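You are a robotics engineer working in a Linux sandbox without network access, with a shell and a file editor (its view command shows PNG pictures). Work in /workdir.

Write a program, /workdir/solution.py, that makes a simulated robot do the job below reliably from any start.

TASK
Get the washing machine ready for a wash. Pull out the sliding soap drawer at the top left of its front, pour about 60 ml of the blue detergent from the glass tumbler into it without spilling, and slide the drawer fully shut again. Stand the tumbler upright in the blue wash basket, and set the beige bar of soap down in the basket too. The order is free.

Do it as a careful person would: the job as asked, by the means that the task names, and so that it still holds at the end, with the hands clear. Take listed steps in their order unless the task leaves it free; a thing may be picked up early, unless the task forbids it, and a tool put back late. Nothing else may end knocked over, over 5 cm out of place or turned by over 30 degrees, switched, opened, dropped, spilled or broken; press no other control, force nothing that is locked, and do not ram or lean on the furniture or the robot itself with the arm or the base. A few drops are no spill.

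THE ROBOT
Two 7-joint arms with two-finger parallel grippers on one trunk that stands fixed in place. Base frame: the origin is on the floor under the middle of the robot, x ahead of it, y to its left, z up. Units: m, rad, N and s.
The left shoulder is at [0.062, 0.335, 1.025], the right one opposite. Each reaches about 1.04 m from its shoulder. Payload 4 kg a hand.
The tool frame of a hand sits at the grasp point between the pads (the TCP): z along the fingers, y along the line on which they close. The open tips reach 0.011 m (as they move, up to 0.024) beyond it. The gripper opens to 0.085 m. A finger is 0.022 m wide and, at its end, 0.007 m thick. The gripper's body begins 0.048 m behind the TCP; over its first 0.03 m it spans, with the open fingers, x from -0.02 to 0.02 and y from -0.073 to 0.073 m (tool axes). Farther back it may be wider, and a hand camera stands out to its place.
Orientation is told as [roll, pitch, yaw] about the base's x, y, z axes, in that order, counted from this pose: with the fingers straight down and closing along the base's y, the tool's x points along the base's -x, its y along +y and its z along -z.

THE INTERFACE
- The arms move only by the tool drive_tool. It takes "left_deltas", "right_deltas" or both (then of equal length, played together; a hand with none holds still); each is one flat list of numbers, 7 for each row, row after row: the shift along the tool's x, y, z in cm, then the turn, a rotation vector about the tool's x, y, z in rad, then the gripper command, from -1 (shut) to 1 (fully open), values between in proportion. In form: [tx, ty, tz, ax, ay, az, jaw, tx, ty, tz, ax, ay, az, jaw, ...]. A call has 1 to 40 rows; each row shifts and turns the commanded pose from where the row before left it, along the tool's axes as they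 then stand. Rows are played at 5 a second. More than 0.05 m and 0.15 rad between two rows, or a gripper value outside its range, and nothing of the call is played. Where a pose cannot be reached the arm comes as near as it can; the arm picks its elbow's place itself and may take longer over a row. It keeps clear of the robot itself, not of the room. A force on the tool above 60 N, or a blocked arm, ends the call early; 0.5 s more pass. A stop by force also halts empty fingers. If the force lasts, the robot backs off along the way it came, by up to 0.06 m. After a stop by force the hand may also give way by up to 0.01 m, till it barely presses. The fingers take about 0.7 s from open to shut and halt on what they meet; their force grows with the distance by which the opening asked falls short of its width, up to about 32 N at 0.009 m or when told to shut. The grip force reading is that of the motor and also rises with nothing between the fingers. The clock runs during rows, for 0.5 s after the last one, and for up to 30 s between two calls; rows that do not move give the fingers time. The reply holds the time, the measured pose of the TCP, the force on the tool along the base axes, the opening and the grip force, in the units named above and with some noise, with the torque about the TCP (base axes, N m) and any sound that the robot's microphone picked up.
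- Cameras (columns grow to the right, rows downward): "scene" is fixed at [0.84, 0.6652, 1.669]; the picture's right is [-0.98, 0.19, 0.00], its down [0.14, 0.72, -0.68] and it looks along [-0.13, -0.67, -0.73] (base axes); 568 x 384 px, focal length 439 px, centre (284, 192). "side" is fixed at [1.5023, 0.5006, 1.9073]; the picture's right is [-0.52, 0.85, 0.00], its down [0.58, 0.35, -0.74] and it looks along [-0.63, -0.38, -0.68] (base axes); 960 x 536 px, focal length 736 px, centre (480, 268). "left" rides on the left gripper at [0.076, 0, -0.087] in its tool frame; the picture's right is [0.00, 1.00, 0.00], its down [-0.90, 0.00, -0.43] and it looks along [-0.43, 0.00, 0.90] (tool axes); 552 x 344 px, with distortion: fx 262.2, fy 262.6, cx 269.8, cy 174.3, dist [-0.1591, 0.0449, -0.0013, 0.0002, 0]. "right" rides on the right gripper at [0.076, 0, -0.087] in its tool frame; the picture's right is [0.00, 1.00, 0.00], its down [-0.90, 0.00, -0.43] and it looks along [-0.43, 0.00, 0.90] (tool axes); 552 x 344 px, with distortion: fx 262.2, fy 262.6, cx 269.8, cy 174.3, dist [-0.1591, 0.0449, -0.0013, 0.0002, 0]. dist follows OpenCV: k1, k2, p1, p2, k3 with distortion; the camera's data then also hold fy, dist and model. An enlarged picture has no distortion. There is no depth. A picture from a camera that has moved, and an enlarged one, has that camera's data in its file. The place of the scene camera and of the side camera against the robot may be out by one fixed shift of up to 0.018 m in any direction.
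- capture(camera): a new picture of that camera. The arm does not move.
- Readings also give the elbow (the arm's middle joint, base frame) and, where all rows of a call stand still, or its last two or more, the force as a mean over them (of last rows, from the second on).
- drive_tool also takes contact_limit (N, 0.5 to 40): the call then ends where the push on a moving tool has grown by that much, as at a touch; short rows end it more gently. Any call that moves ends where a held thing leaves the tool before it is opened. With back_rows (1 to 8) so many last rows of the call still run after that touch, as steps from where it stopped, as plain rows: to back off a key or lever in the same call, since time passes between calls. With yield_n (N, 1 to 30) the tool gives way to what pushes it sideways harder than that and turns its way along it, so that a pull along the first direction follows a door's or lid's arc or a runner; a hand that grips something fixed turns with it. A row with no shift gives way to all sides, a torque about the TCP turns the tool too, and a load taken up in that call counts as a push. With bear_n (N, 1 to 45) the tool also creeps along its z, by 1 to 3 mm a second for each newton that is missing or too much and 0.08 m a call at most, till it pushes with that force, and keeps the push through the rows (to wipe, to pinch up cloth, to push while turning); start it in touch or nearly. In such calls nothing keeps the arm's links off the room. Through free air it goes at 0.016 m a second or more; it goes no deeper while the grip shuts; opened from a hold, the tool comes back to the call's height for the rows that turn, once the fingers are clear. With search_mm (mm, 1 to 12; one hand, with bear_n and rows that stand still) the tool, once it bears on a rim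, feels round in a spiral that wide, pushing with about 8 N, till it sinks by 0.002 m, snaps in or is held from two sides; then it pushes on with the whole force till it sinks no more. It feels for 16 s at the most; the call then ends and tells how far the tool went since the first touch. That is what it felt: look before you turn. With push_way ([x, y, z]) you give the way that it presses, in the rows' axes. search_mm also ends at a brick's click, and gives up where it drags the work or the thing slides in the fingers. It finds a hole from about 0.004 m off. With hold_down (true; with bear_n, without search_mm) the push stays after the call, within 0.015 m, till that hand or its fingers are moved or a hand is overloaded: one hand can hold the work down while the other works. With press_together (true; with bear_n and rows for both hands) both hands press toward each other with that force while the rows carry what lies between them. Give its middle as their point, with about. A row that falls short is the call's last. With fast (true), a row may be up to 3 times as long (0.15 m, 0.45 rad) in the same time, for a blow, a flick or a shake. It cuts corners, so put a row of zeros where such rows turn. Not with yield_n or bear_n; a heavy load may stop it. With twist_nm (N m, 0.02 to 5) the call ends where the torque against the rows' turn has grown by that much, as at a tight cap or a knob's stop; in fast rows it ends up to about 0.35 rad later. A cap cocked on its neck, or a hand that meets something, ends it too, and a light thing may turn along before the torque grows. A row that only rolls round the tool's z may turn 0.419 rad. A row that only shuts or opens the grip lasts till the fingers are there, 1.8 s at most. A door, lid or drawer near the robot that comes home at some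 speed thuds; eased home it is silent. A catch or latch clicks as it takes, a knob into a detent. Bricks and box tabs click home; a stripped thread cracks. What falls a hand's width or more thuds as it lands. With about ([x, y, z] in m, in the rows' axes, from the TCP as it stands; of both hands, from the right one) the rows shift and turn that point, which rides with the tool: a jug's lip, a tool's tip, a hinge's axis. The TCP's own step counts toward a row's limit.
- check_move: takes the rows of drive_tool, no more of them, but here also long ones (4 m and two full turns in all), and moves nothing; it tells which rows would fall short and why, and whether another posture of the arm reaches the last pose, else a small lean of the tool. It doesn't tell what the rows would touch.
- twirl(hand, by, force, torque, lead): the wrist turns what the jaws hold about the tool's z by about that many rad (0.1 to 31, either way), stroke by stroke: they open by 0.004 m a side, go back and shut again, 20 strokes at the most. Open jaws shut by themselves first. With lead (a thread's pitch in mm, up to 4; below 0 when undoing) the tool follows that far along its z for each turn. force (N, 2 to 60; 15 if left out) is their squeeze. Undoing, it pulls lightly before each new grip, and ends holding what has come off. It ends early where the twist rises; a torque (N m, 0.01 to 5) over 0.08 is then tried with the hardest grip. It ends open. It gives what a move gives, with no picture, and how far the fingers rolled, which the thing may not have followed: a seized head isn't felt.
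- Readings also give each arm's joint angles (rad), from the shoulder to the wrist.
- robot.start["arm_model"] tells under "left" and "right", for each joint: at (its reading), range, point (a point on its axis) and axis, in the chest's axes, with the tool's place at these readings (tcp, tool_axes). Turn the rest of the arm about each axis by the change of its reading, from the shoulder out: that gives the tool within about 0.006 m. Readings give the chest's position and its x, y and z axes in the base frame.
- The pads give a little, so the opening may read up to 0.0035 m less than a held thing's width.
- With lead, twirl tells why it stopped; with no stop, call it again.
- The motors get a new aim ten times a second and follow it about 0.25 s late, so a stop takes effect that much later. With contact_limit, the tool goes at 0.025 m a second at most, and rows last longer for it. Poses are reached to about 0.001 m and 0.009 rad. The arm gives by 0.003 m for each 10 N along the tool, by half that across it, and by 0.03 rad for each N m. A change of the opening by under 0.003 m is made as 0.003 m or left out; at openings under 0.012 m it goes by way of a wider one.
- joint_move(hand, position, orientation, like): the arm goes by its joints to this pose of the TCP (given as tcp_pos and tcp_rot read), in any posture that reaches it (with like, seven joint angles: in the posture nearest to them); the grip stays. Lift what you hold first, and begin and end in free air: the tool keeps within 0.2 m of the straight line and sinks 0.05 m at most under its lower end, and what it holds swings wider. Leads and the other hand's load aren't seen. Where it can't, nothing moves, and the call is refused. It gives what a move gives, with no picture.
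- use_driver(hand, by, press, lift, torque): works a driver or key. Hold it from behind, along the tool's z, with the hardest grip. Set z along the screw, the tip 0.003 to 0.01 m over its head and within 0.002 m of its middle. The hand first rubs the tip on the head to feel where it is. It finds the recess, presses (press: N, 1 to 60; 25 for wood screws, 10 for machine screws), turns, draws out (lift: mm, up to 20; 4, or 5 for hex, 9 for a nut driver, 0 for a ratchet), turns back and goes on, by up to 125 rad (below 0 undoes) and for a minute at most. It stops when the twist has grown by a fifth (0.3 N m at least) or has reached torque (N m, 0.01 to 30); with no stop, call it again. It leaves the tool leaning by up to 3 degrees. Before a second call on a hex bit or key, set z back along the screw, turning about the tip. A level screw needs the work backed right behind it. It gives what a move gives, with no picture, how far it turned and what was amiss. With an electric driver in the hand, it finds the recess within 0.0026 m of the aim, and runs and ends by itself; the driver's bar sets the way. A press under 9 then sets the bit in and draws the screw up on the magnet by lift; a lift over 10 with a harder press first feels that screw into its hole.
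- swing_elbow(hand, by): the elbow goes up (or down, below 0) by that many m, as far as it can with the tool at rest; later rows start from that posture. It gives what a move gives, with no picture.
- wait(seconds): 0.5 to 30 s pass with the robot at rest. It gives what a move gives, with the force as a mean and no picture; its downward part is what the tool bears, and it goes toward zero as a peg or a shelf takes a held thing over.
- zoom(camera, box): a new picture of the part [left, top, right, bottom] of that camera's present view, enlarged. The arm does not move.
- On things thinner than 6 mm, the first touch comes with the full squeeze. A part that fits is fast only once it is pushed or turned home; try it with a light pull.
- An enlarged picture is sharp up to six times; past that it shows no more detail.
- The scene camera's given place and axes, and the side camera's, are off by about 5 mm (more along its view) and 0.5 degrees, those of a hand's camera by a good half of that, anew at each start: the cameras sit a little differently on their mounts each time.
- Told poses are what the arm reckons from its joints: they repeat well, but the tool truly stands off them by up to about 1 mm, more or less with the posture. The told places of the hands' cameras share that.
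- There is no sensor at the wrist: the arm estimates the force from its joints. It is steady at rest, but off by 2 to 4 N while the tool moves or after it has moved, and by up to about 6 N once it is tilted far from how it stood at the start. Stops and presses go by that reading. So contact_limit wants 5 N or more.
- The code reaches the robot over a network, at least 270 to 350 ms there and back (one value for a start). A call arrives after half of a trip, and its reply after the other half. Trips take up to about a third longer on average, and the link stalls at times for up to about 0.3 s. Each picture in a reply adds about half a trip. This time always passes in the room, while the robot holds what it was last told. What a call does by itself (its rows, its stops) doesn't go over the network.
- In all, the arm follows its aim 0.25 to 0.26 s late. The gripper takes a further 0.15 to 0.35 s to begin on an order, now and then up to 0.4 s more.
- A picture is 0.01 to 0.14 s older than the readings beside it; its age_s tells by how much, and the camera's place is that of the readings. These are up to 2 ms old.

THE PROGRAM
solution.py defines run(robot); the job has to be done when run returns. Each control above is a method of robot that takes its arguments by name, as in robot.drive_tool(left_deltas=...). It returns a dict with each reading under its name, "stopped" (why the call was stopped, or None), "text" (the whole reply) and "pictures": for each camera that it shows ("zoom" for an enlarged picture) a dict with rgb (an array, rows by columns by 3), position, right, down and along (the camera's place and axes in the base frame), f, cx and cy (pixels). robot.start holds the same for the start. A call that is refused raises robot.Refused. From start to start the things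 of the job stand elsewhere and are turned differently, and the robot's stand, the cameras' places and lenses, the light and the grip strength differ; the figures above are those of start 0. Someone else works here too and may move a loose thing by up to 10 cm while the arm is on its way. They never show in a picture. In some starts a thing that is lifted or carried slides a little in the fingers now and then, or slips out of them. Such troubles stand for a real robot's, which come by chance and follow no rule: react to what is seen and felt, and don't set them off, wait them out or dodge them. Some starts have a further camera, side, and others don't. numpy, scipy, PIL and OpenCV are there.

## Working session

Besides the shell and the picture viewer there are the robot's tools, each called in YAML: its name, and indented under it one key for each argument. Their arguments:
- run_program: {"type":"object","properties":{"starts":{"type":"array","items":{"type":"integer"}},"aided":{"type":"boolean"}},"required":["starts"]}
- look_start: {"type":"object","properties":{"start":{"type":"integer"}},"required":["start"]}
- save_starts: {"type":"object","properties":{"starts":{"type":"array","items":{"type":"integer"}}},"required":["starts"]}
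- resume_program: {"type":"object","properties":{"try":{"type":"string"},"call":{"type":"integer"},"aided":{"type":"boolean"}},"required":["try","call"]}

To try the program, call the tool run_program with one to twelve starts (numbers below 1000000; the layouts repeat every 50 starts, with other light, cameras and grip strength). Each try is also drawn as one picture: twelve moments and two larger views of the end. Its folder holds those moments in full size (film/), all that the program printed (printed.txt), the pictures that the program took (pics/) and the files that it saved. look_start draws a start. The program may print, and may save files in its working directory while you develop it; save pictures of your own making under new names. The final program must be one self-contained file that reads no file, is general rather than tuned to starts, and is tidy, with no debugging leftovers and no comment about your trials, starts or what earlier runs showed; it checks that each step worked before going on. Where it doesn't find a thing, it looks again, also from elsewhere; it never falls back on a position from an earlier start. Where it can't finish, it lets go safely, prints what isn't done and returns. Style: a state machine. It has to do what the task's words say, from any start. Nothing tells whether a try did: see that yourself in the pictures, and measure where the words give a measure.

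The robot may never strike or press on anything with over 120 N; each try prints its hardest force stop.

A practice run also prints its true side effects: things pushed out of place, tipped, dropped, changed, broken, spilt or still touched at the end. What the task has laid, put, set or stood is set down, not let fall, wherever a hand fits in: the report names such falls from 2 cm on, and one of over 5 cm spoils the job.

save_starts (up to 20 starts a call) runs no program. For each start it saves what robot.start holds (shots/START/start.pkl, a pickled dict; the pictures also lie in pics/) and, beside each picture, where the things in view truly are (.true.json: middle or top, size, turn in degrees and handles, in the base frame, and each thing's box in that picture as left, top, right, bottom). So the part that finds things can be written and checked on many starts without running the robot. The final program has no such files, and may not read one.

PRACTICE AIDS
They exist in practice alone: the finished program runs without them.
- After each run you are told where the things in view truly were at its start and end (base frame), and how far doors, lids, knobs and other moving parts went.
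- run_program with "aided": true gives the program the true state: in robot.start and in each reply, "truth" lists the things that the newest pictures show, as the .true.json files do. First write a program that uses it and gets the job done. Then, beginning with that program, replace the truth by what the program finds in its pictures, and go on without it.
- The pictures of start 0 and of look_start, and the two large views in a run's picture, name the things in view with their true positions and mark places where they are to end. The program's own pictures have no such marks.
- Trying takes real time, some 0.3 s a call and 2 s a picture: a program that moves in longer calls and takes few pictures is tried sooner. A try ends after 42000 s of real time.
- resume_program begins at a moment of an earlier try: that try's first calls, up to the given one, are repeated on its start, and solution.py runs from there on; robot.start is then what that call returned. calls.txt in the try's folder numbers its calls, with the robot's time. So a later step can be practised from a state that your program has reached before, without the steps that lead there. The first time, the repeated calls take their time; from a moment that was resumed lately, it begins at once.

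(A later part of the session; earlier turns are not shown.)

```bash
cd /workdir; cat src/p3_ways.py; cat src/p2_stub.py src/p2_vision.py src/p9_dev.py; cat build.sh
```

```text
# --------------------------------------------------------------------------- detergent

def inner_radius(height):
    return np.interp(height, (0, GLASS_HEIGHT), GLASS_RADII) - GLASS_WALL


def volume_ml(level):
    """What the upright tumbler holds up to a level over its foot."""
    heights = np.linspace(GLASS_FLOOR, level, 100)
    return 1e6 * np.trapezoid(np.pi * inner_radius(heights) ** 2, heights)


def retained_ml(tilt, head=LIP_HEAD):
    """What stays in the tumbler at a tilt, standing `head` over the lip."""
    heights = np.linspace(GLASS_FLOOR, GLASS_HEIGHT, 200)
    radius = inner_radius(heights)
    shore = radius[-1] - (GLASS_HEIGHT - heights) / np.tan(tilt) - head / np.sin(tilt)
    cut = np.clip(shore / radius, -1, 1)
    return 1e6 * np.trapezoid(radius ** 2 * (np.arccos(cut) - cut * np.sqrt(1 - cut ** 2)), heights)


def tilt_to_keep(ml, head=LIP_HEAD):
    low, high = 5 * DEG, 100 * DEG
    ml = np.clip(ml, retained_ml(high, head) + 0.01, retained_ml(low, head) - 0.01)
    return brentq(lambda tilt: retained_ml(tilt, head) - ml, low, high)


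# --------------------------------------------------------------------------- ways of doing the steps

def glass_spheres():
    return np.array([(0, 0, 0.01, 0.028, 0.02), (0, 0, 0.045, 0.03, 0.02), (0, 0, 0.08, 0.033, 0.02)])


def soap_spheres(size):
    return np.array([(sx * (size[0] / 2 - 0.008), sy * (size[1] / 2 - 0.008), z, 0.01, 0.02)
                     for sx in (-1, 0, 1) for sy in (-1, 1) for z in (0.008, size[2] - 0.008)])


def carried(spheres, in_hand):
    """A thing's spheres in the tool frame, given the thing's pose there."""
    return np.column_stack([apply(in_hand, spheres[:, :3]), spheres[:, 3:]])


def glass_grip(dip):
    """The tool in the tumbler's frame: the steeper the fingers, the nearer the rim."""
    height = np.interp(dip, np.array([25, 35, 45]) * DEG, (0.052, 0.068, 0.073))
    return shift(z=height) @ pointing(0.0, dip) @ shift(z=-0.005)


def soap_grip(size, dip, rear, depth):
    """The tool in the soap's frame, `rear` behind its middle and `depth` under its top."""
    return shift(-rear, 0, size[2] - depth) @ pointing(0.0, dip)


def handle_grip(skew, dip, camera_side):
    """Fingers that close up and down, their pads' ends at the handle's height."""
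    return shift(z=HANDLE_Z) @ pointing(skew, dip) @ turn("z", camera_side * np.pi / 2) @ shift(z=-0.014)


def tips_x(tool, gap):
    """How far along x the finger tips reach."""
    corners = [(x, y * (gap / 2 + 0.007), tip_reach(gap)) for x in (-0.011, 0.011) for y in (-1, 1)]
    return apply(tool, corners)[..., 0].max(-1)


def with_tips_at(x, tool, gap):
    return shift(x - tips_x(tool, gap)) @ tool


class Ways:
    """The possible ways of each step, as key poses of the tool with a cost for each."""

    def __init__(self, mover, world):
        self.mover, self.world = mover, world

    def headings(self, step, spread=100):
        return yaw_of(self.world.machine) + np.arange(-spread, spread + 1, step) * DEG

    def rest(self, hand):
        """Poses beside the shoulder, away from the work."""
        shoulder = self.mover.arms[hand].shoulder
        o = options(heading=np.sign(shoulder[1]) * np.arange(-20, 111, 10) * DEG, out=(0.26, 0.32), z=(1.2, 1.3))
        poses = planar(*shoulder[:2], o.heading, o.z) @ shift(o.out) @ pointing(0.0, 70 * DEG)
        work = apply(self.world.machine, [(-0.2, 0, 0), (0.1, -0.35, 0), (0.35, -0.2, 0)])
        away = norm(place_of(poses)[:, None, :2] - work[:, :2]).min(1)
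        return sequence(poses), 8 * shortfall(away, 0.55) + 0.2 * o.heading ** 2

    def views(self, points, distances, elevations, camera):
        """Poses that show the points to the hand's camera; `camera` is its place in the tool frame."""
        o = options(heading=self.headings(15, 120), distance=distances,
                    elevation=np.array(elevations) * DEG, lean=np.array([5, 15, 25]) * DEG)
        eye = planar(*points.mean(0)[:2], o.heading, points.mean(0)[2]) @ turn("y", o.elevation) @ shift(-o.distance)
        poses = shift(*place_of(eye).T) @ pointing(o.heading, o.elevation - o.lean) @ shift(*-place_of(camera))
        local = apply(inv(poses @ camera), points)
        hidden = 1 - in_plain_view(local[..., 0] / local[..., 2], local[..., 1] / local[..., 2]).mean(1)
        order = (o.distance != distances[0]) + 1.0 * (o.elevation != elevations[0] * DEG)
        return sequence(poses), 8 * hidden + 0.3 * order, place_of(eye)

    # ---- basket

    def basket_options(self, grips, grip_cost, thing, hand_shape, hands, skip):
        """Where a thing can stand in the basket, held by any of `grips` (tool poses in its frame).

        Gives arrays: the thing's pose, the grip's number, the cost, and the cost without the reach.
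        """
        o = options(x=np.arange(-7, 8) * 0.015, y=np.arange(-5, 6) * 0.014, heading=self.headings(10))
        spots = place_of(self.world.basket @ shift(o.x, o.y, BASKET_FLOOR))
        poses = planar(spots[:, 0], spots[:, 1], o.heading, spots[:, 2])
        clear = self.world.things_distance(apply(poses, thing[:, :3]), skip) - thing[:, 3]
        room = self.mover.crowding(clear[:, None], thing[:, 4])
        aslant = {hand: 0.3 * wrap(o.heading - bearing(self.mover.arms[hand].shoulder, spots)) ** 2
                  for hand in hands}
        found = []
        for number, grip in enumerate(grips):
            if min([f[2] + 0.5 for f in found], default=1e9) < grip_cost[number]:
                continue
            tools = sequence(poses @ grip)
            reach = np.min([self.mover.reach_cost(hand, tools) + aslant[hand] for hand in hands], 0)
            cost = room + reach + grip_cost[number]
            fit = np.flatnonzero(np.isfinite(cost))
            if len(fit):
                cost[fit] += self.mover.hand_cost(tools[fit], hand_shape, skip)
                found += [(poses[i], number, cost[i], cost[i] - reach[i]) for i in fit if np.isfinite(cost[i])]
        if not found:
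            raise Trouble("no place in the basket is within reach")
        return [np.array(column) for column in zip(*found)]

    @staticmethod
    def best_of_each(groups, cost, count):
        order = np.argsort(cost)
        return np.concatenate([order[groups[order] == g][:count] for g in np.unique(groups)])

    @staticmethod
    def over_basket(thing, tool, back):
        """The tool pose from which a thing goes down to its place, drawn `back` from it."""
        rise = BASKET_HEIGHT - BASKET_FLOOR + 0.025
        return shift(-back * thing[..., 0, 0], -back * thing[..., 1, 0], rise) @ tool

    def glass_options(self, hands=HANDS, grips=None):
        dips = np.array([55, 45, 38, 32, 27, 65]) * DEG
        grips = glass_grip(dips) if grips is None else grips
        shape = hand_spheres(FULL_GAP, 0.06)
        return grips, self.basket_options(grips, np.zeros(len(grips)), glass_spheres(), shape, hands, ("glass",))

    def glass_room(self, soap_poses):
        """For each pose of the soap in the basket, the cost of the best place that it leaves the tumbler."""
        soap, self.world.soap = self.world.soap, None
        try:
            poses, _, cost, _ = self.glass_options()[1]
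        finally:
            self.world.soap = soap
        order = np.argsort(cost)
        spots, first = np.unique(place_of(poses[order]).round(4), axis=0, return_index=True)
        half = np.array(self.world.soap_size) / 2
        clear = box_distance(apply(inv(soap_poses), spots), -half, half) - GLASS_RADII[1]
        return np.where(clear < 0.008, 9, cost[order][first] + 3 * shortfall(clear, 0.035)).min(1)

    def soap_options(self, grips, grip_cost, hands):
        """Ways to lay the soap down: on the floor or, at the end of the reach, just over it."""
        size = self.world.soap_size
        o = options(short=np.arange(4), grip=np.arange(len(grips)))
        raised = shift(z=np.array([0, 0.007, 0.014, 0.03])[o.short]) @ grips[o.grip]
        shape = hand_spheres(size[1] + 0.02, size[1])
        poses, which, cost, own = self.basket_options(
            raised, grip_cost[o.grip] + np.array([0, 2, 3, 12])[o.short], soap_spheres(size), shape, hands, ("soap",))
        left = self.glass_room(poses)
        best = self.best_of_each(which, cost + left, max(12, 300 // len(np.unique(which))))
        return poses[best], poses[best] @ raised[which[best]], o.grip[which[best]], (own + left)[best]

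    @staticmethod
    def pick_up(take):
        """Keys: stand off, near, grip, lifted."""
        return [shift(z=0.04) @ take @ shift(z=-0.115), take @ shift(z=-0.075), take,
                shift(z=BASKET_HEIGHT + 0.025) @ take]

    def soap_takes(self):
        """Grips from either end of the soap: the grips, their cost, and the tool poses (2, n)."""
        size = self.world.soap_size
        o = options(dip=np.array([45, 55, 38, 65, 75, 32]) * DEG, rear=(0.0, size[0] / 2 - 0.025), depth=(0.01, 0.002))
        grips = soap_grip(size, o.dip, o.rear, o.depth)
        return grips, 15 * o.rear + 60 * (0.01 - o.depth), self.world.soap @ turn("z", [[0], [np.pi]]) @ grips

    def soap_move(self):
        """Keys: picking up, over the basket, down."""
        grips, grip_cost, takes = self.soap_takes()
        shape = hand_spheres(FULL_GAP, self.world.soap_size[1])
        keys, costs = [], []
        for hand in HANDS:
            rated = self.mover.rate(hand, sequence(*self.pick_up(takes)), shape, ("soap",)).reshape(2, -1)
            try:
                poses, down, grip, cost = self.soap_options(grips, grip_cost + rated.min(0), (hand,))
            except Trouble:
                continue
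            o = options(spot=np.arange(len(poses)), end=(0, 1), back=(0.0, 0.04))
            grip = grip[o.spot]
            over = self.over_basket(poses[o.spot], poses[o.spot] @ grips[grip], o.back)
            swing = wrap(yaw_of(self.world.soap) + np.pi * o.end - yaw_of(poses[o.spot]))
            cost = cost[o.spot] + rated[o.end, grip] - 1.5 * rated.min(0)[grip] + 0.1 * swing ** 2 + 3 * o.back
            keys.append(sequence(*self.pick_up(takes[o.end, grip]), over, down[o.spot]))
            costs.append([cost + (0 if h == hand else np.inf) for h in HANDS])
        if not keys:
            raise Trouble("no hand can take the soap to the basket")
        return np.concatenate(keys), np.concatenate(costs, 1)

    def soap_drop_off(self, hand, grip):
        """Keys: over the basket, down."""
        poses, down, _, cost = self.soap_options(grip[None], np.zeros(1), (hand,))
        o = options(spot=np.arange(len(poses)), back=(0.0, 0.04))
        over = self.over_basket(poses[o.spot], poses[o.spot] @ grip, o.back)
        return sequence(over, down[o.spot]), cost[o.spot] + 3 * o.back

    def glass_move(self):
        """Keys: picking up, over the basket, down."""
        grips, (poses, which, cost, own) = self.glass_options()
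        best = self.best_of_each(which, cost, 8)
        o = options(spot=best, heading=self.headings(15, 105), back=(0.0, 0.04))
        take = self.world.glass @ turn("z", o.heading) @ grips[which[o.spot]]
        down = poses[o.spot] @ grips[which[o.spot]]
        keys = sequence(*self.pick_up(take), self.over_basket(poses[o.spot], down, o.back), down)
        return keys, own[o.spot] + 0.3 * wrap(o.heading - yaw_of(poses[o.spot])) ** 2 + 3 * o.back

    def glass_drop_off(self, hand, grip):
        """Keys: over the basket, down."""
        poses, which, cost, own = self.glass_options((hand,), grip[None])[1]
        o = options(spot=self.best_of_each(which, cost, 200), back=(0.0, 0.04))
        down = poses[o.spot] @ grip
        return sequence(self.over_basket(poses[o.spot], down, o.back), down), own[o.spot] + 3 * o.back

    # ---- drawer

    def drawer_pull(self):
        """Keys: high, before the handle, grip, pulled, off, high."""
        o = options(skew=np.arange(-48, 49, 12) * DEG, dip=np.array([0, 10, 16, 22]) * DEG, side=(1, -1),
                    out=(0.17, 0.15, 0.13))
        grip = with_tips_at(TOP_X[0] - 0.004, handle_grip(o.skew, o.dip, o.side), 0.03)
        keys = [shift(-0.09, 0, 0.2), shift(-0.05), shift(), shift(-o.out),
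                shift(-o.out - 0.035), shift(-o.out - 0.035, 0, 0.2)]
        cost = 0.9 * o.skew ** 2 + 3 * o.dip + 25 * (0.17 - o.out)
        return sequence(*(self.world.machine @ key @ grip for key in keys)), cost, o

    def drawer_push(self):
        """Keys: high, before the open handle, shut, off, high."""
        o = options(skew=np.arange(-48, 49, 12) * DEG, dip=np.array([0, 15, 30, 40]) * DEG, side=(1, -1))
        grip, out = with_tips_at(0.0, handle_grip(o.skew, o.dip, o.side), 0.0), self.world.drawer_out
        keys = [shift(-out - 0.02, 0, 0.2), shift(-out - 0.02), shift(), shift(-0.04), shift(-0.07, 0, 0.2)]
        return sequence(*(self.world.machine @ key @ grip for key in keys)), 0.7 * o.skew ** 2 + o.dip, o

    # ---- pouring

    def pouring(self, heading, azimuth, tilt):
        """The tumbler tilted over the main compartment, its lip `azimuth` round from its heading."""
        x = (DRAWER_BOX_X - self.world.drawer_out + TOP_X[0]) / 2
        target = place_of(self.world.machine @ shift(x, MAIN_COMPARTMENT_Y))
        z = DRAWER_TOP + 0.02 + GLASS_HEIGHT * np.cos(tilt) + 0.03 * np.clip(1 - tilt / (30 * DEG), 0, 1)
        return (planar(*target[:2], heading + azimuth, z) @ shift(-0.006) @ turn("y", tilt)
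                @ shift(-GLASS_RADII[1], 0, -GLASS_HEIGHT) @ turn("z", -azimuth))

    def pour_keys(self, o, grip, tilt):
        along_drawer = wrap(o.heading + o.azimuth - yaw_of(self.world.machine))
        cost = np.where(np.abs(along_drawer) > 76 * DEG, np.inf, 0.4 * along_drawer ** 2 + o.azimuth ** 2)
        return [self.pouring(o.heading, o.azimuth, t) @ grip for t in np.linspace(0, tilt + 5 * DEG, 5)], cost

    def pour_move(self, tilt):
        """Keys: stand off, near, grip, lifted, then from upright over the drawer to beyond the tilt."""
        o = options(take=self.headings(15, 105), dip=np.array([20, 14, 26]) * DEG,
                    heading=self.headings(15, 105), azimuth=np.array([0, 20, -20, 40, -40, 60, -60]) * DEG)
        grip = glass_grip(o.dip)
        take = self.world.glass @ turn("z", o.take) @ grip
        tilted, cost = self.pour_keys(o, grip, tilt)
        keys = sequence(shift(z=0.05) @ take @ shift(z=-0.12), take @ shift(z=-0.08), take,
                        shift(z=0.025) @ take, *tilted)
        aslant = np.min([wrap(o.take - bearing(arm.shoulder, place_of(self.world.glass))) ** 2
                         for arm in self.mover.arms.values()], 0)
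        return keys, cost + 0.4 * wrap(o.take - o.heading) ** 2 + 0.3 * aslant + 1.5 * np.abs(o.dip - 20 * DEG)

    def pour_from_here(self, hand, grip, tilt):
        """Keys: from upright over the drawer to beyond the tilt."""
        o = options(heading=self.headings(7.5, 105), azimuth=np.arange(-60, 61, 10) * DEG)
        tilted, cost = self.pour_keys(o, grip, tilt)
        swing = wrap(o.heading - yaw_of(self.mover.aim[hand] @ inv(grip)))
        return sequence(*tilted), cost + 0.4 * swing ** 2, o

    def set_aside(self, hand, grip, for_basket):
        """Keys that set a held thing on the machine's top: onto the top, over the spot, down, hand off.

        for_basket: the spot should suit the hand that can best reach into the basket.
        """
        now = self.mover.aim[hand] @ inv(grip)
        here = place_of(inv(self.world.machine) @ now)
        o = options(x=np.arange(0.09, 0.26, 0.025), y=np.arange(-0.41, 0.05, 0.03), heading=self.headings(15, 105))
        spots = place_of(self.world.machine @ shift(o.x, o.y))
        down = planar(spots[:, 0], spots[:, 1], o.heading, TOP)
        edge = place_of(self.world.machine @ shift(max(here[0], 0.08), np.clip(here[1], -0.42, 0.04)))
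        onto = planar(*edge[:2], yaw_of(now), max(here[2], TOP + 0.025))
        cost = 1.5 * norm(spots - edge) + 0.3 * wrap(o.heading - yaw_of(now)) ** 2 + 2 * shortfall(o.x, 0.14)
        cost += 3 * shortfall(self.world.basket_distance(place_of(down) + (0, 0, 0.09))[1], 0.09)
        if for_basket:
            taker = min(HANDS, key=lambda h: norm(self.mover.arms[h].shoulder - place_of(self.world.basket)))
            away = norm((spots - self.mover.arms[taker].shoulder)[:, :2])
            cost += 4 * shortfall(0.9 - away, 0.17) + 4 * shortfall(away - 0.35, 0.2)
        keys = sequence(onto @ grip, shift(z=0.025) @ down @ grip, down @ grip,
                        shift(z=0.04) @ down @ grip @ shift(z=-0.09))
        return keys, cost


def in_plain_view(x, y):
    return (np.abs(x) < 0.95) & (y > -0.6) & (y < np.where(np.abs(x) < 0.28, 0.55, 0.15))

def glass_outline():
    a = np.linspace(0, 2 * np.pi, 24)
    return np.concatenate([np.column_stack([r * np.cos(a), r * np.sin(a), 0 * a + z]) for r, z in zip(GLASS_RADII, (0, GLASS_HEIGHT))])

class Picture:
    def __init__(self, data, fingers=None):
        self.data = data
        self.pose = shift(*data["position"]); self.pose[:3, :3] = Rotation.from_matrix(np.array([data["right"], data["down"], data["along"]]).T).as_matrix()
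    def moved_to(self, pose):
        self.pose = pose; return self
    def box_round(self, points, margin):
        d = self.data; K = np.array([[d['f'], 0, d['cx']], [0, d['fy'], d['cy']], [0, 0, 1]])
        uv = cv2.projectPoints(apply(inv(self.pose), points), np.zeros(3), np.zeros(3), K, np.array(d['dist']))[0][:, 0]
        lo, hi = uv.min(0), uv.max(0); m = (hi - lo) * margin / 2
        return [int(v) for v in np.clip([*(lo - m), *(hi + m)], 0, [552, 344, 552, 344])]

TRUTH = {}
def true_machine():
    d = TRUTH['washing machine soap drawer']; a = unit(np.array(d['axis'])); h = np.array(d['handles'][0]) - a * d['now']
    return planar(h[0], h[1], np.arctan2(-a[1], -a[0])) @ shift(-.002)
def find_machine_roughly(p): return true_machine()
def find_machine(p, r): return true_machine()
def true_pose(n, before, sym):
    t = TRUTH[n]; yaw = t['yaw'] * DEG
    if before is not None: yaw = yaw_of(before) + wrap((yaw - yaw_of(before)) * 2) / 2
    return planar(*t['centre'][:2], yaw if sym else 0, t['foot_top_z'][0])
def find_basket(p, w): return true_pose('wash basket', w.basket, True)
def find_soap(p, w): return true_pose('laundry soap', w.soap, True), SOAP
def find_glass(p, w): return true_pose('detergent tumbler', None, False)
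LEVELS = [0.061, 0.061, 0.034, 0.034]
def find_level(p, g): return 0.034 if JOB[0].pours else 0.061
def find_held_glass(p, tool, grip): return None

def in_plain_view(x, y):
    """Whether directions (image coordinates over the focal length) lie in the picture, beside the fingers."""
    return (np.abs(x) < 0.95) & (y > -0.6) & (y < np.where(np.abs(x) < 0.28, 0.55, 0.15))

# ------------- development only
import pickle, time, traceback, sys
np.set_printoptions(precision=4, suppress=True, linewidth=200)
import builtins
DETAIL = open('detail.txt', 'w')
def say(*a): builtins.print(*a, file=DETAIL, flush=True)
def print(*a, **k): builtins.print(*a, **k); say(*a)
T0 = time.time()
TRUTH = globals().get('TRUTH', {}); JOB = []; LOG = []; STATE = ['']
class Spy:
    def __init__(s, r):
        s.r, s.start, s.Refused, s.n = r, r.start, r.Refused, 0; s.last = r.start
        s.note(r.start)
    def note(s, rep):
        for t in rep.get('truth') or []: TRUTH[t['name']] = t
    def __getattr__(s, name):
        def call(**kw):
            try: rep = getattr(s.r, name)(**kw)
            except s.Refused as e:
                print('   REFUSED', name, e); raise
            s.n += 1; s.note(rep)
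            if 'left_tcp_pos' in rep: s.last = rep
            j = JOB[0]; h = j.hand or 'left'
            if rep.get('stopped'): (say if 'as was asked' in rep['stopped'] else print)(f"   #{s.n} t={rep['t']:.0f} {name} stopped: {rep['stopped'][:110]} F={rep[h+'_contact_force']}")
            if rep.get('sound'): print(f'   #{s.n} sound', rep['sound'])
            f = sys._getframe(1); stack = []
            while f: stack.append(f.f_code.co_name); f = f.f_back
            w = j.world
            LOG.append(dict(n=s.n, wall=time.time() - T0, call=name, kw=kw, state=STATE[0], stack=stack[:6], hand=j.hand, held=j.held and dict(vars(j.held)),
                world={k: v for k, v in vars(w).items()}, reading={k: v for k, v in s.last.items() if k not in ('pictures', 'truth', 'arm_model')}, text=rep.get('text'), truth=rep.get('truth'),
                pics={k: {a: b for a, b in p.items() if a != 'rgb'} for k, p in rep.get('pictures', {}).items()}))
            return rep
        return call
def run(robot):
    spy = Spy(robot); job = Job(spy); JOB.append(job)
    def wrap_state(name):
        fn = getattr(job, name)
        def w():
            STATE[0] = name; t = time.process_time()
            if name != 'choose': say(f"== #{spy.n} t={spy.last['t']:.0f} wall={time.time() - T0:.0f} {name}")
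            return fn()
        setattr(job, name, w)
    for name in STATES: wrap_state(name)
    plan = job.mover.plan
    def loud(*a, **k):
        t = time.process_time(); p = plan(*a, **k); z = p.keys[min(2, len(p.keys) - 1)][:3, 2]
        say(f"   plan {p.hand} cost {p.cost:.1f} hd {(np.arctan2(z[1], z[0]) - yaw_of(job.world.machine)) / DEG:.0f} dip {-np.arcsin(z[2]) / DEG:.0f} ({time.process_time() - t:.1f}s)"); return p
    job.mover.plan = loud
    push = job.push_handle
    def loud_push(*a):
        x = push(*a); say(f"   tips at {x:.4f} F={job.mover.force(job.hand)}"); return x
    job.push_handle = loud_push
    try: job.run()
    except Exception: traceback.print_exc(file=sys.stdout)
    print(f"== end #{spy.n} t={spy.last['t']:.0f} wall={time.time() - T0:.0f}")
    pickle.dump(dict(log=LOG, start={k: v for k, v in robot.start.items()}), open('log.pkl', 'wb'))
STATES = [n for n in 'survey find_things choose finish recover give_up take_soap take_glass stow open_drawer shut_drawer take_glass_to_pour pour gauge gauge_from_afar inspect'.split() if hasattr(Job, n)]
#!/bin/bash
cd /workdir/src
case $1 in
 stub) cat p0_head.py p1_arm.py p2_stub.py p3_ways.py p4_job.py p9_dev.py > ../solution.py;;
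 dev) cat p0_head.py p1_arm.py p2_vision.py p3_ways.py p4_job.py p9_dev.py > ../solution.py;;
 final) cat p0_head.py p1_arm.py p2_vision.py p3_ways.py p4_job.py > ../solution.py;;
esac
python -m py_compile ../solution.py && wc -l ../solution.py
```

```bash
cd /workdir; cat src/p4_job.py
```

```text
# --------------------------------------------------------------------------- the job

class Job:
    """The state machine.  Each state is a method that gives the name of the next state."""

    GOALS = {"soap": "the soap is not in the basket",
             "dose": "the dose of detergent is not in the drawer",
             "drawer": "the drawer is not shut",
             "glass": "the tumbler does not stand in the basket"}
    PATIENCE = 5        # troubles after which a goal is given up
    MOVED = 0.012       # a thing that is found this far from its place needs a new plan

    def __init__(self, robot):
        self.robot, self.world = robot, World()
        self.mover = Mover(robot, self.world)
        self.ways = Ways(self.mover, self.world)
        self.camera = {hand: inv(self.mover.pose(hand)) @ Picture(robot.start["pictures"][hand]).pose
                       for hand in HANDS}
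        self.hand = None        # the hand that is away from its rest
        self.held = None        # name, grip and finger gap of the thing in that hand
        self.way_out = []       # poses through which that hand gets clear
        self.lost = set()       # things that have to be looked for again
        self.stowed = set()
        self.full_ml = self.left_ml = None
        self.gauged, self.pours, self.handle_felt = True, [], False
        self.goal, self.troubles = "survey", Counter()

    def run(self):
        state = "survey"
        while state != "end":
            try:
                state = getattr(self, state)()
            except (Trouble, self.robot.Refused) as trouble:
                print(f"{state}: {trouble}")
                self.troubles[self.goal] += 1
                state = "recover" if self.troubles[self.goal] < self.PATIENCE + 3 else "give_up"
        for goal, lack in self.GOALS.items():
            if not self.reached(goal):
                print("Not done:", lack)

    def reached(self, goal):
        if goal == "dose":
            return self.full_ml is not None and self.full_ml - self.left_ml > DOSE_ML - DOSE_SLACK_ML
        return not self.world.drawer_out if goal == "drawer" else goal in self.stowed

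    # ---- states: finding the way

    def survey(self):
        """Find the machine from afar, take the arms aside, and measure its top from above."""
        pictures = [Picture(data) for data in self.robot.start["pictures"].values()]
        if self.troubles["survey"]:
            pictures = [self.picture(camera) for camera in self.robot.start["pictures"]]
        rough = find_machine_roughly(pictures)
        if rough is None:
            raise Trouble("the machine is not to be seen")
        self.world.machine = rough
        for hand in HANDS:
            if hand not in self.mover.rest:
                plan = self.mover.plan(*self.ways.rest(hand), hand_spheres(FULL_GAP), (hand,))
                self.mover.travel(hand, plan.way)
                self.mover.rest[hand] = plan.way[-1]
        front = apply(rough, [(x, y, TOP) for x in (-0.02, 0.25) for y in (TOP_Y[0] - 0.03, TOP_Y[1] + 0.03)])
        self.world.machine = self.search("machine", front, (0.45, 0.38), (80, 70, 60),
                                         lambda picture: find_machine(picture, rough))
        self.lost = {"basket", "soap", "glass"}
        return "find_things"

    def find_things(self):
        """Look for what has no known place, from here and then from elsewhere."""
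        for name in ("basket", "soap", "glass"):
            if name not in self.lost or self.troubles[name] >= self.PATIENCE:
                continue
            if not (self.hand and self.find(name, self.picture(self.hand))):
                corners = [(x, y, TOP + 0.05) for x in (0.08, 0.5) for y in (TOP_Y[0] + 0.05, TOP_Y[1])]
                self.search(name, apply(self.world.machine, corners), (0.55, 0.45), (60, 50, 70),
                            lambda picture: self.find(name, picture) or None)
        return "choose"

    def choose(self):
        """Take up the first goal that is neither reached nor given up."""
        for self.goal in self.GOALS:
            if not self.reached(self.goal) and self.troubles[self.goal] < self.PATIENCE:
                break
        else:
            self.goal = "finish"
        if self.goal == "dose" and self.gauged and not self.world.drawer_out:
            return "open_drawer"
        return {"soap": "take_soap", "dose": "take_glass_to_pour" if self.gauged else "gauge_from_afar",
                "drawer": "shut_drawer", "glass": "take_glass", "finish": "finish"}[self.goal]

    def finish(self):
        self.park()
        return "end"

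    def recover(self):
        """Put down what is held, get clear, and look at the things anew."""
        if self.goal == "survey" and not self.lost:
            return "survey" if self.troubles["survey"] < self.PATIENCE else "give_up"
        if self.held:
            self.get_clear()
            self.put_aside()
        if self.hand:
            self.mover.set_gap(self.hand, FULL_GAP if self.goal in ("soap", "glass") else max(self.mover.gap(self.hand) + 0.025, 0.055))
            self.get_clear()
        self.lost |= {"basket", "soap", "glass"} - self.stowed
        return "find_things"

    def give_up(self):
        """Lower a held thing till it stands, let go and leave."""
        try:
            if self.held:
                self.mover.drive(self.hand, shift(z=-0.2) @ self.mover.aim[self.hand], speed=0.02, contact_limit=6)
                self.way_out = [shift(z=0.15) @ self.mover.aim[self.hand]]
            if self.hand:
                self.mover.set_gap(self.hand, FULL_GAP)
                self.held = None
                self.get_clear()
                self.park()
        except (Trouble, self.robot.Refused) as trouble:
            print(f"give_up: {trouble}")
        return "end"

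    # ---- states: soap and tumbler into the basket

    def take_soap(self):
        self.take("soap", self.ways.soap_move, BASKET_HEIGHT + 0.025)
        return "stow"

    def take_glass(self):
        self.take("glass", self.ways.glass_move, BASKET_HEIGHT + 0.025)
        return "stow"

    def stow(self):
        """Set the held thing down in the basket, and see that it is there."""
        name, hand = self.held.name, self.hand
        drop_off = self.ways.soap_drop_off if name == "soap" else self.ways.glass_drop_off
        for _ in range(4):
            plan = self.plan_carry(*drop_off(hand, self.held.grip))
            self.carry(plan.keys[0])
            if self.look_again("basket") < 0.005 and not self.check_grip():
                break
        else:
            raise Trouble("the basket or the held thing keeps moving")
        self.way_out = [plan.keys[0]]
        setattr(self.world, name, self.set_down(plan.keys[1]))
        self.way_out.insert(0, shift(z=0.02) @ self.mover.aim[hand])
        self.get_clear()
        self.look_again(name)
        if not self.world.in_basket(getattr(self.world, name)):
            raise Trouble(f"the {name} is not in the basket")
        self.stowed.add(name)
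        return "choose"

    # ---- states: the drawer

    def open_drawer(self):
        """Feel for the handle, pinch it and pull."""
        keys, cost, o = self.ways.drawer_pull()
        plan = self.mover.plan(keys, cost, behind_the_tips(hand_spheres(0.055)), skip=("drawer",))
        self.go(plan, 0.055 if self.handle_felt else 0.0)
        high, before, grip, pulled, off, clear = inv(self.world.machine) @ plan.keys
        self.way_out = [plan.keys[1], plan.keys[0]]
        self.reach(before)
        if not self.handle_felt:
            self.world.machine = self.world.machine @ shift(self.push_handle(before, 0.015, 6))
            self.handle_felt = True
            self.reach(before)
            self.mover.set_gap(self.hand, 0.055)
        if self.reach(grip, contact_limit=10):
            raise Trouble("the fingers met something before the handle")
        if not 0.015 < self.mover.set_gap(self.hand, 0.0) < 0.04:
            raise Trouble("the fingers missed the handle")
        self.world.drawer_out = o.out[plan.index]
        self.way_out = [self.world.machine @ off, self.world.machine @ clear]
        self.reach(pulled, speed=0.05)
        if self.mover.gap(self.hand) < 0.015:
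            raise Trouble("the handle slipped from the fingers")
        self.mover.set_gap(self.hand, 0.055)
        self.get_clear()
        return "choose"

    def shut_drawer(self):
        """Ease the drawer home with the finger tips, till it stops where it stood at first."""
        keys, cost, _ = self.ways.drawer_push()
        plan = self.mover.plan(keys, cost, behind_the_tips(hand_spheres(0.0)), skip=("drawer",))
        self.go(plan, 0.0)
        before = inv(self.world.machine) @ plan.keys[1]
        self.way_out = [plan.keys[1], plan.keys[0]]
        self.reach(before)
        for force in (18, 28, 40):
            if self.push_handle(before, 0.012, force) > -0.002:
                break
        else:
            raise Trouble("the drawer does not go home")
        self.world.drawer_out = 0.0
        self.way_out = list(plan.keys[3:])
        self.get_clear()
        return "choose"

    def push_handle(self, tool, beyond, force):
        """Push along the drawer's run till the force is felt; gives the x at which the tips then stand."""
        touched = False
        for x, speed in ((-0.015, 0.025), (beyond, 0.008)):
            if not touched and x > self.tips_x():
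                touched = self.reach(with_tips_at(x, tool, 0.0), speed=speed, contact_limit=force)
        if not touched:
            raise Trouble("the finger tips did not meet the handle")
        return self.tips_x()

    def tips_x(self):
        return tips_x(inv(self.world.machine) @ self.mover.pose(self.hand), 0.0)

    def reach(self, pose, **how):
        """Drive to a pose in the machine's frame."""
        return self.mover.drive(self.hand, self.world.machine @ pose, **how)

    # ---- states: pouring

    def take_glass_to_pour(self):
        tilt = 75 * DEG if self.full_ml is None else self.tilt()
        self.take("glass", lambda: self.ways.pour_move(tilt), 0.025, gauge=self.full_ml is None)
        return "pour"

    def tilt(self):
        """The tilt that leaves a dose less than there was, allowing for how the last pour went."""
        wanted = self.full_ml - DOSE_ML
        if not self.pours:
            return tilt_to_keep(wanted)
        return self.pours[-1] + min(tilt_to_keep(wanted) - tilt_to_keep(self.left_ml), 12 * DEG)

    def pour(self):
        """Tilt the tumbler about its lip, let it run till it stops, and right it again."""
        tilt, brim = self.tilt(), tilt_to_keep(self.left_ml, 0.0)
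        keys, cost, o = self.ways.pour_from_here(self.hand, self.held.grip, tilt)
        plan = self.plan_carry(keys, cost)

        def tilted(first, last):
            angles = np.linspace(first, last, int(abs(last - first) / (4 * DEG)) + 2)[1:]
            return self.ways.pouring(o.heading[plan.index], o.azimuth[plan.index], angles) @ self.held.grip

        self.carry(plan.keys[0])
        self.check_grip()
        dry = max(min(brim, tilt) - 10 * DEG, 0.0)
        self.way_out = list(tilted(dry, 0.0))
        self.carry(tilted(0.0, dry), spin=15 * DEG)
        self.check_grip()
        self.gauged = False
        self.pours.append(tilt)
        self.way_out = list(tilted(tilt, 0.0))
        for first, last in itertools.pairwise(np.linspace(dry, tilt, 4)):
            self.carry(tilted(first, last), spin=5 * DEG)
            self.check_grip()
        self.mover.wait(8)
        self.carry(tilted(tilt, dry), spin=12 * DEG)
        self.mover.wait(1)
        self.carry(tilted(dry, 0.0), spin=20 * DEG)
        self.way_out = []
        return "gauge"

    def gauge(self):
        """Stand the tumbler on the machine and read what is left in it."""
        self.put_aside()
        self.read_level()
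        return "choose"

    def gauge_from_afar(self):
        points = apply(self.world.glass, [(0, 0, 0), (0, 0, GLASS_HEIGHT)])
        self.search("tumbler", points, (0.25, 0.3), (35, 28, 42), lambda picture: self.find("glass", picture) or None)
        self.read_level()
        return "choose"

    def read_level(self):
        self.look_again("glass")
        level = find_level(self.close_up(self.hand, self.world.glass), self.world.glass)
        if level is None:
            raise Trouble("the level of the detergent is not to be seen")
        self.left_ml, self.gauged = volume_ml(level), True
        if not self.pours:
            self.full_ml = self.left_ml
        print(f"{self.left_ml:.0f} ml in the tumbler, {self.full_ml - self.left_ml:.0f} ml poured")

    # ---- looking

    def picture(self, camera):
        return Picture(self.robot.capture(camera=camera)["pictures"][camera], self.fingers(camera))

    def fingers(self, camera):
        """Where the fingers of a hand are, as that hand's camera sees them."""
        return (self.mover.pose(camera), self.mover.gap(camera)) if camera in HANDS else None

    def close_up(self, hand, glass):
        """An enlarged picture of the tumbler."""
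        view = Picture(self.robot.start["pictures"][hand]).moved_to(self.mover.pose(hand) @ self.camera[hand])
        box = view.box_round(apply(glass, glass_outline()), 0.3)
        return Picture(self.robot.zoom(camera=hand, box=box)["pictures"]["zoom"], self.fingers(hand))

    def find(self, name, picture):
        """Put a thing's place in the world as the picture shows it; gives whether it does."""
        if name == "basket":
            found = find_basket(picture, self.world)
        elif name == "soap":
            found, size = find_soap(picture, self.world)
            self.world.soap_size = self.world.soap_size if found is None else size
        else:
            found = find_glass(picture, self.world)
        if found is not None:
            setattr(self.world, name, found)
            self.lost.discard(name)
        return found is not None

    def look_again(self, name):
        """Find a thing from where the hand is; gives how far it is from where it was."""
        before = getattr(self.world, name)
        if not any(self.find(name, self.picture(self.hand)) for _ in range(2)):
            self.lost.add(name)
            raise Trouble(f"the {name} is not where it was")
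        far, angle = apart(before, getattr(self.world, name))
        return far + angle * {"basket": 0.15, "soap": 0.06, "glass": 0.0}[name]

    def search(self, name, points, distances, elevations, find):
        """Look at the points from one place after the other, till `find` sees what it is after."""
        keys, cost, eyes = self.ways.views(points, distances, elevations, self.camera["left"])
        for _ in range(3):
            plan = self.mover.plan(keys, cost, hand_spheres(FULL_GAP) + (0, 0, 0, 0.03, 0.03))
            self.go(plan, FULL_GAP)
            found = find(self.picture(self.hand))
            if found is not None:
                return found
            cost = cost + 8 * shortfall(norm(eyes - eyes[plan.index]), 0.35)
        raise Trouble(f"the {name} is not to be found")

    def check_grip(self):
        """See how the tumbler sits in the fingers; gives whether it has slid."""
        if self.held.name != "glass":
            return False
        tool = self.mover.pose(self.hand)
        glass = find_held_glass(self.picture(self.hand), tool, self.held.grip)
        if glass is None:
            return False
        far, angle = apart(inv(glass) @ tool, self.held.grip)
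        slid = far > 0.003 or angle > 2.5 * DEG
        if slid:
            self.held.grip = inv(glass) @ tool
        return slid

    # ---- handling

    def go(self, plan, gap):
        """Send the other hand to rest, and this one to the plan's first pose."""
        if self.hand != plan.hand:
            self.park()
        self.hand = plan.hand
        self.mover.travel(plan.hand, plan.way)
        if abs(self.mover.gap(plan.hand) - gap) > 0.003:
            self.mover.set_gap(plan.hand, gap)

    def park(self):
        if self.hand:
            way = self.mover.way_to(self.hand, self.mover.rest[self.hand])
            if way is None:
                raise Trouble("no clear way back to rest")
            self.mover.travel(self.hand, way)
            self.hand = None

    def get_clear(self):
        way, self.way_out = self.way_out, []
        if way and self.held:
            self.carry(way)
        elif way:
            self.mover.drive(self.hand, way, speed=0.1)

    def take(self, name, move, lift, gauge=False):
        """Come up to a thing, looking on the way whether it is still there; grip and lift it."""
        for _ in range(4):
            width = self.world.soap_size[1] if name == "soap" else 2 * np.mean(GLASS_RADII)
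            planned = getattr(self.world, name)
            plan = self.mover.plan(*move(), hand_spheres(FULL_GAP, width), skip=(name,))
            self.go(plan, FULL_GAP)
            off, near, grip = inv(planned) @ plan.keys[:3]
            for step in (None, near, blend(near, grip, [0.35])[0]):
                if step is not None:
                    self.way_out = [getattr(self.world, name) @ key for key in (near, off)]
                    self.mover.drive(self.hand, getattr(self.world, name) @ step, speed=0.08)
                if self.look_again(name) > self.MOVED:
                    break
                if gauge and step is None:
                    self.read_level()
            else:
                break
            self.get_clear()
        else:
            raise Trouble(f"the {name} keeps moving")
        thing = getattr(self.world, name)
        if self.mover.drive(self.hand, thing @ grip, contact_limit=9):
            raise Trouble(f"the fingers met something on their way round the {name}")
        gap = self.mover.set_gap(self.hand, 0.0)
        if abs(gap - width) > 0.009:
            raise Trouble(f"the fingers missed the {name}")
        if name == "glass":
            grip = turn("z", -np.arctan2(grip[1, 2], grip[0, 2])) @ grip
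        self.held, self.way_out = SimpleNamespace(name=name, grip=grip, gap=gap), []
        setattr(self.world, name, None)
        self.carry(shift(z=0.015) @ self.mover.aim[self.hand], speed=0.04)
        self.carry(shift(z=lift - 0.015) @ self.mover.aim[self.hand])
        self.check_grip()

    def load(self):
        spheres = glass_spheres() if self.held.name == "glass" else soap_spheres(self.world.soap_size)
        return carried(spheres, inv(self.held.grip))

    def plan_carry(self, keys, cost):
        return self.mover.plan(keys, cost, hand_spheres(self.open_gap(), self.held.gap), (self.hand,),
                               from_here=True, load=self.load())

    def open_gap(self):
        return min(self.held.gap + 0.022, FULL_GAP)

    def carry(self, keys, speed=0.08, spin=0.4, **feel):
        """Move the held thing, and notice where it leaves the fingers."""
        try:
            return self.mover.drive(self.hand, keys, speed, spin, **feel)
        finally:
            if self.mover.gap(self.hand) < self.held.gap - 0.012:
                name, self.held = self.held.name, None
                self.way_out = [shift(z=0.06) @ self.mover.aim[self.hand]]
                raise Trouble(f"the {name} has slipped from the fingers")

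    def set_down(self, tool):
        """Lower the held thing till it stands, and open the fingers; gives its pose."""
        if self.carry(shift(z=0.015) @ tool, contact_limit=9):
            raise Trouble(f"the {self.held.name} or the hand met something on the way down")
        self.carry(shift(z=-0.003) @ tool, speed=0.008, contact_limit=6)
        pose = self.mover.pose(self.hand) @ inv(self.held.grip)
        self.mover.set_gap(self.hand, self.open_gap())
        self.held = None
        x, y, _ = place_of(pose)
        return planar(x, y, yaw_of(pose), self.world.ground(pose))

    def put_aside(self):
        """Stand the held thing on a free part of the machine's top."""
        name = self.held.name
        self.check_grip()
        onto, over, down, off = self.plan_carry(*self.ways.set_aside(self.hand, self.held.grip, True)).keys
        self.carry([onto, over])
        self.check_grip()
        self.way_out = [over]
        setattr(self.world, name, self.set_down(down))
        self.way_out = [self.mover.aim[self.hand] @ shift(z=-0.06), off]
        self.get_clear()


def run(robot):
    Job(robot).run()
```

```bash
cd /workdir; cat dev/rl.py dev/common.py dev/meas.py; cat dev/plantest.py | head -80; cat dev/pt.sh
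```

```text
import sys,pickle,glob,warnings
from common import *
warnings.simplefilter('ignore')
exec(''.join(open(f'/workdir/src/{n}.py').read() for n in ('p0_head','p1_arm','p2_vision','p3_ways')))
np.set_printoptions(precision=3,suppress=True,linewidth=200)
def rundir(r): return glob.glob(f'/workdir/runs/{int(r):03d}_*')[0] if isinstance(r,int) else glob.glob('/workdir/runs/%03d_start%s'%(int(r.split('_')[0]),r.split('_')[1]))[0]
def runlog(r): return pickle.load(open(rundir(r)+'/log.pkl','rb'))
class Fake:
    def __init__(s,st): s.start=st
def state_at(r,n):
    L=runlog(r); e=[e for e in L['log'] if e['n']==n][0]; w=World(); vars(w).update(e['world']); m=Mover(Fake(L['start']),w); m.reading=e['reading']; m.aim={h:m.pose(h) for h in HANDS}
    return L,e,w,m
def pics_of(r,pred=lambda e:True):
    L=runlog(r); files=sorted(f for f in glob.glob(rundir(r)+'/pics/*.png') if '/000_' not in f); out=[]
    es=[e for e in L['log'] if e['call'] in('capture','zoom')]
    assert len(es)==len(files),(len(es),len(files))
    for e,f in zip(es,files):
        if pred(e): out.append((e,dict(list(e['pics'].values())[0],rgb=np.ascontiguousarray(cv2.imread(f)[...,::-1]))))
    return out
import pickle, json, glob, numpy as np, cv2
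def load(s): return pickle.load(open(f'/workdir/shots/{s}/start.pkl','rb'))
def truth(s):
    T={}
    for f in glob.glob(f'/workdir/shots/{s}/pics/*.true.json'):
        for t in json.load(open(f))['things']: T.setdefault(t['name'],t)
    return T
def sheet(ims,cols,path,labels=None,scale=1.0):
    ims=[cv2.resize(i,None,fx=scale,fy=scale,interpolation=cv2.INTER_AREA if scale<1 else cv2.INTER_CUBIC) if scale!=1 else i.copy() for i in ims]
    h=max(i.shape[0] for i in ims); w=max(i.shape[1] for i in ims)
    rows=(len(ims)+cols-1)//cols
    S=np.zeros((rows*h,cols*w,3),np.uint8)
    for k,i in enumerate(ims):
        if i.ndim==2: i=np.dstack([i]*3)
        i=np.ascontiguousarray(i)
        if labels: cv2.putText(i,str(labels[k]),(3,16),cv2.FONT_HERSHEY_SIMPLEX,0.55,(255,255,0),2)
        S[k//cols*h:k//cols*h+i.shape[0],k%cols*w:k%cols*w+i.shape[1]]=i
    cv2.imwrite(path,S[...,::-1])
from common import *
from libx import *
np.set_printoptions(precision=4,suppress=True,linewidth=200)
def rays(pic,uv):
    uv=np.atleast_2d(np.array(uv,float))
    K=np.array([[pic['f'],0,pic['cx']],[0,pic.get('fy',pic['f']),pic['cy']],[0,0,1]])
    d=pic.get('dist'); d=np.zeros(5) if d is None else np.array(d,float)
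    n=cv2.undistortPointsIter(uv[:,None],K,d,None,None,(3,50,1e-9))[:,0]
    r=n[:,:1]*pic['right']+n[:,1:]*pic['down']+pic['along']; return r/np.linalg.norm(r,axis=1,keepdims=True)
def tri(*obs):
    A=np.zeros((3,3)); b=np.zeros(3)
    for pic,uv in obs:
        r=rays(pic,uv)[0]; P=np.eye(3)-np.outer(r,r); A+=P; b+=P@pic['position']
    return np.linalg.solve(A,b)
def onz(pic,uv,z):
    r=rays(pic,uv); return pic['position']+r*((z-pic['position'][2])/r[:,2:])
def rectify(pic,o,a,b,ra,rb,res,grid=0.02):
    A=np.arange(ra[0],ra[1],res*np.sign(ra[1]-ra[0])); B=np.arange(rb[0],rb[1],res*np.sign(rb[1]-rb[0]))
    P=o+A[None,:,None]*a+B[:,None,None]*b
    uv=proj(pic,P.reshape(-1,3)).reshape(len(B),len(A),2).astype(np.float32)
    im=cv2.remap(pic['rgb'],uv[...,0],uv[...,1],cv2.INTER_CUBIC)
    if grid:
        for g in np.arange(np.ceil(min(ra)/grid),max(ra)/grid)*grid:
            x=int(round(abs(g-ra[0])/res)); im[::6,min(x,im.shape[1]-1)]=(255,0,0); cv2.putText(im,'%d'%round(g*1000),(x+1,im.shape[0]-4),0,.35,(0,255,255),1)
        for g in np.arange(np.ceil(min(rb)/grid),max(rb)/grid)*grid:
            y=int(round(abs(g-rb[0])/res)); im[min(y,im.shape[0]-1),::6]=(255,0,0); cv2.putText(im,'%d'%round(g*1000),(1,y-2),0,.35,(0,255,255),1)
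    return im
def getter(run):
    d=glob.glob(f'/workdir/runs/{run}*')[0]; return lambda n:pickle.load(open(f'{d}/{n}.pkl','rb'))
import sys,time
from common import *
exec(''.join(open(f'/workdir/src/{n}.py').read() for n in ('p0_head','p1_arm','p2_vision','p3_ways')))
np.set_printoptions(precision=2,suppress=True,linewidth=200)
def true_world(T,w=None):
    w=w or World()
    d=T['washing machine soap drawer']; a=unit(np.array(d['axis'])); h=np.array(d['handles'][0])-a*d['now']
    w.machine=planar(h[0],h[1],np.arctan2(-a[1],-a[0]))@shift(-.002)
    f=lambda n:planar(*T[n]['centre'][:2],T[n]['yaw']*DEG,TOP)
    w.basket=f('wash basket'); w.soap=f('laundry soap'); w.glass=planar(*T['detergent tumbler']['centre'][:2],0,TOP)
    return w
class Fake:
    def __init__(s,st): s.start=st
def setq(m,h,q):
    m.reading=dict(m.reading); P=m.arms[h].forward(q[None])[0][0]
    m.reading[h+'_joint angles']=list(q); m.reading[h+'_tcp_pos']=list(P[:3,3]); m.reading[h+'_tcp_rot']=Rotation.from_matrix(P[:3,:3]@m.DOWN).as_euler('xyz'); m.aim[h]=P
def follow(m,h,keys):
    q=m.joints(h)[None]
    for k in keys:
        for P in blend(m.aim[h],k,np.linspace(0,1,25)[1:]): q=m.arms[h].pursue(q,P[None],2)
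        setq(m,h,q[0])
if __name__=='__main__':
  import warnings; warnings.simplefilter('ignore')
  for s in map(int,sys.argv[1:]):
    S=load(s); w=true_world(truth(s)); m=Mover(Fake(S),w); W=Ways(m,w); out=[]
    def T(name,fn):
        t=time.time()
        try: p=fn(); out.append(f"{name} {p.hand[0]} {p.cost:.1f}{'v' if p.way and len(p.way)>1 else ''} ({time.time()-t:.0f}s)"); return p
        except Trouble as e: out.append(f'{name} FAIL {e}')
    for h in HANDS:
        p=T('rest',lambda:m.plan(*W.rest(h),hand_spheres(.085),(h,)))
        if p: setq(m,h,p.way[-1]); m.rest[h]=p.way[-1]; out.append(str(p.way[-1][:4].round(1)))
    def home(p):
        setq(m,p.hand,p.way[-1]); follow(m,p.hand,list(p.keys[1:])+([p.keys[-2]] if p.keys[-1][2,3]<.95 else [])); t=time.time(); y=m.way_to(p.hand,m.rest[p.hand]); out.append('HOME-FAIL' if y is None else f'home{len(y)}({time.time()-t:.0f}s)'); back()
    def back():
        for h in HANDS: setq(m,h,m.rest[h])
    def desc(k): 
        z=k[:3,2]; return f"[hd {(np.arctan2(z[1],z[0])-yaw_of(w.machine))/DEG:.0f} dip {-np.arcsin(z[2])/DEG:.0f}]"
    p=T('soap',lambda:m.plan(*W.soap_move(),hand_spheres(.075,.055),skip=('soap',)))
    if p:
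        out.append(desc(p.keys[2])+desc(p.keys[-1])); G=inv(w.soap)@p.keys[2]; P=p.keys[-1]@inv(G); sv=w.soap; w.soap=None; home(p);  w.soap=planar(P[0,3],P[1,3],yaw_of(P),.856)
    body=lambda g:hand_spheres(g)[hand_spheres(g)[:,2]<-.03]
    k,c,o=W.drawer_pull(); p=T('pull',lambda:m.plan(k,c,body(.055),skip=('drawer',)))
    if p: out.append(f"[{o.skew[p.index]/DEG:.0f} d{o.dip[p.index]/DEG:.0f} {o.out[p.index]}]"); w.drawer_out=o.out[p.index]; home(p)
    p=T('pour',lambda:m.plan(*W.pour_move(70*DEG),hand_spheres(.085,.06),skip=('glass',)))
    if p:
        h=p.hand; setq(m,h,p.way[-1]); follow(m,h,p.keys[:4]); grip=turn('z',0)@inv(planar(w.glass[0,3],w.glass[1,3],np.arctan2(p.keys[2][1,2],p.keys[2][0,2]),TOP))@p.keys[2]; w.glass=None
        k,c,o=W.pour_from_here(h,grip,70*DEG); p2=T('here',lambda:m.plan(k,c,hand_spheres(.06),(h,),from_here=True,load=carried(glass_spheres(),inv(grip))))
        if p2: out.append(desc(p.keys[2])+f"[{(o.heading[p2.index]-yaw_of(w.machine))/DEG:.0f} az {o.azimuth[p2.index]/DEG:.0f}]"); follow(m,h,p2.keys[:1])
        p=T('aside',lambda:m.plan(*W.set_aside(h,grip,True),hand_spheres(.085,.06),(h,),from_here=True,load=carried(glass_spheres(),inv(grip))))
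        if p: w.glass=shift(*place_of(p.keys[2]@inv(grip))); out.append(str(place_of(inv(w.machine)@w.glass)[:2]))
        back()
    k,c,o=W.drawer_push(); p=T('push',lambda:m.plan(k,c,body(0),skip=('drawer',))); w.drawer_out=0
    if w.glass is not None:
        p=T('glass',lambda:m.plan(*W.glass_move(),hand_spheres(.085,.06),skip=('glass',)))
        if p: w.glass=None; home(p)
    print(s,' '.join(out),flush=True)
#!/bin/bash
a=("$@"); n=$((${#a[@]}/2))
OMP_NUM_THREADS=1 timeout 550 python plantest.py ${a[@]:0:$n} > p1.txt 2>&1 &  OMP_NUM_THREADS=1 timeout 550 python plantest.py ${a[@]:$n} > p2.txt 2>&1; wait; cat p1.txt p2.txt | cut -c1-420
```

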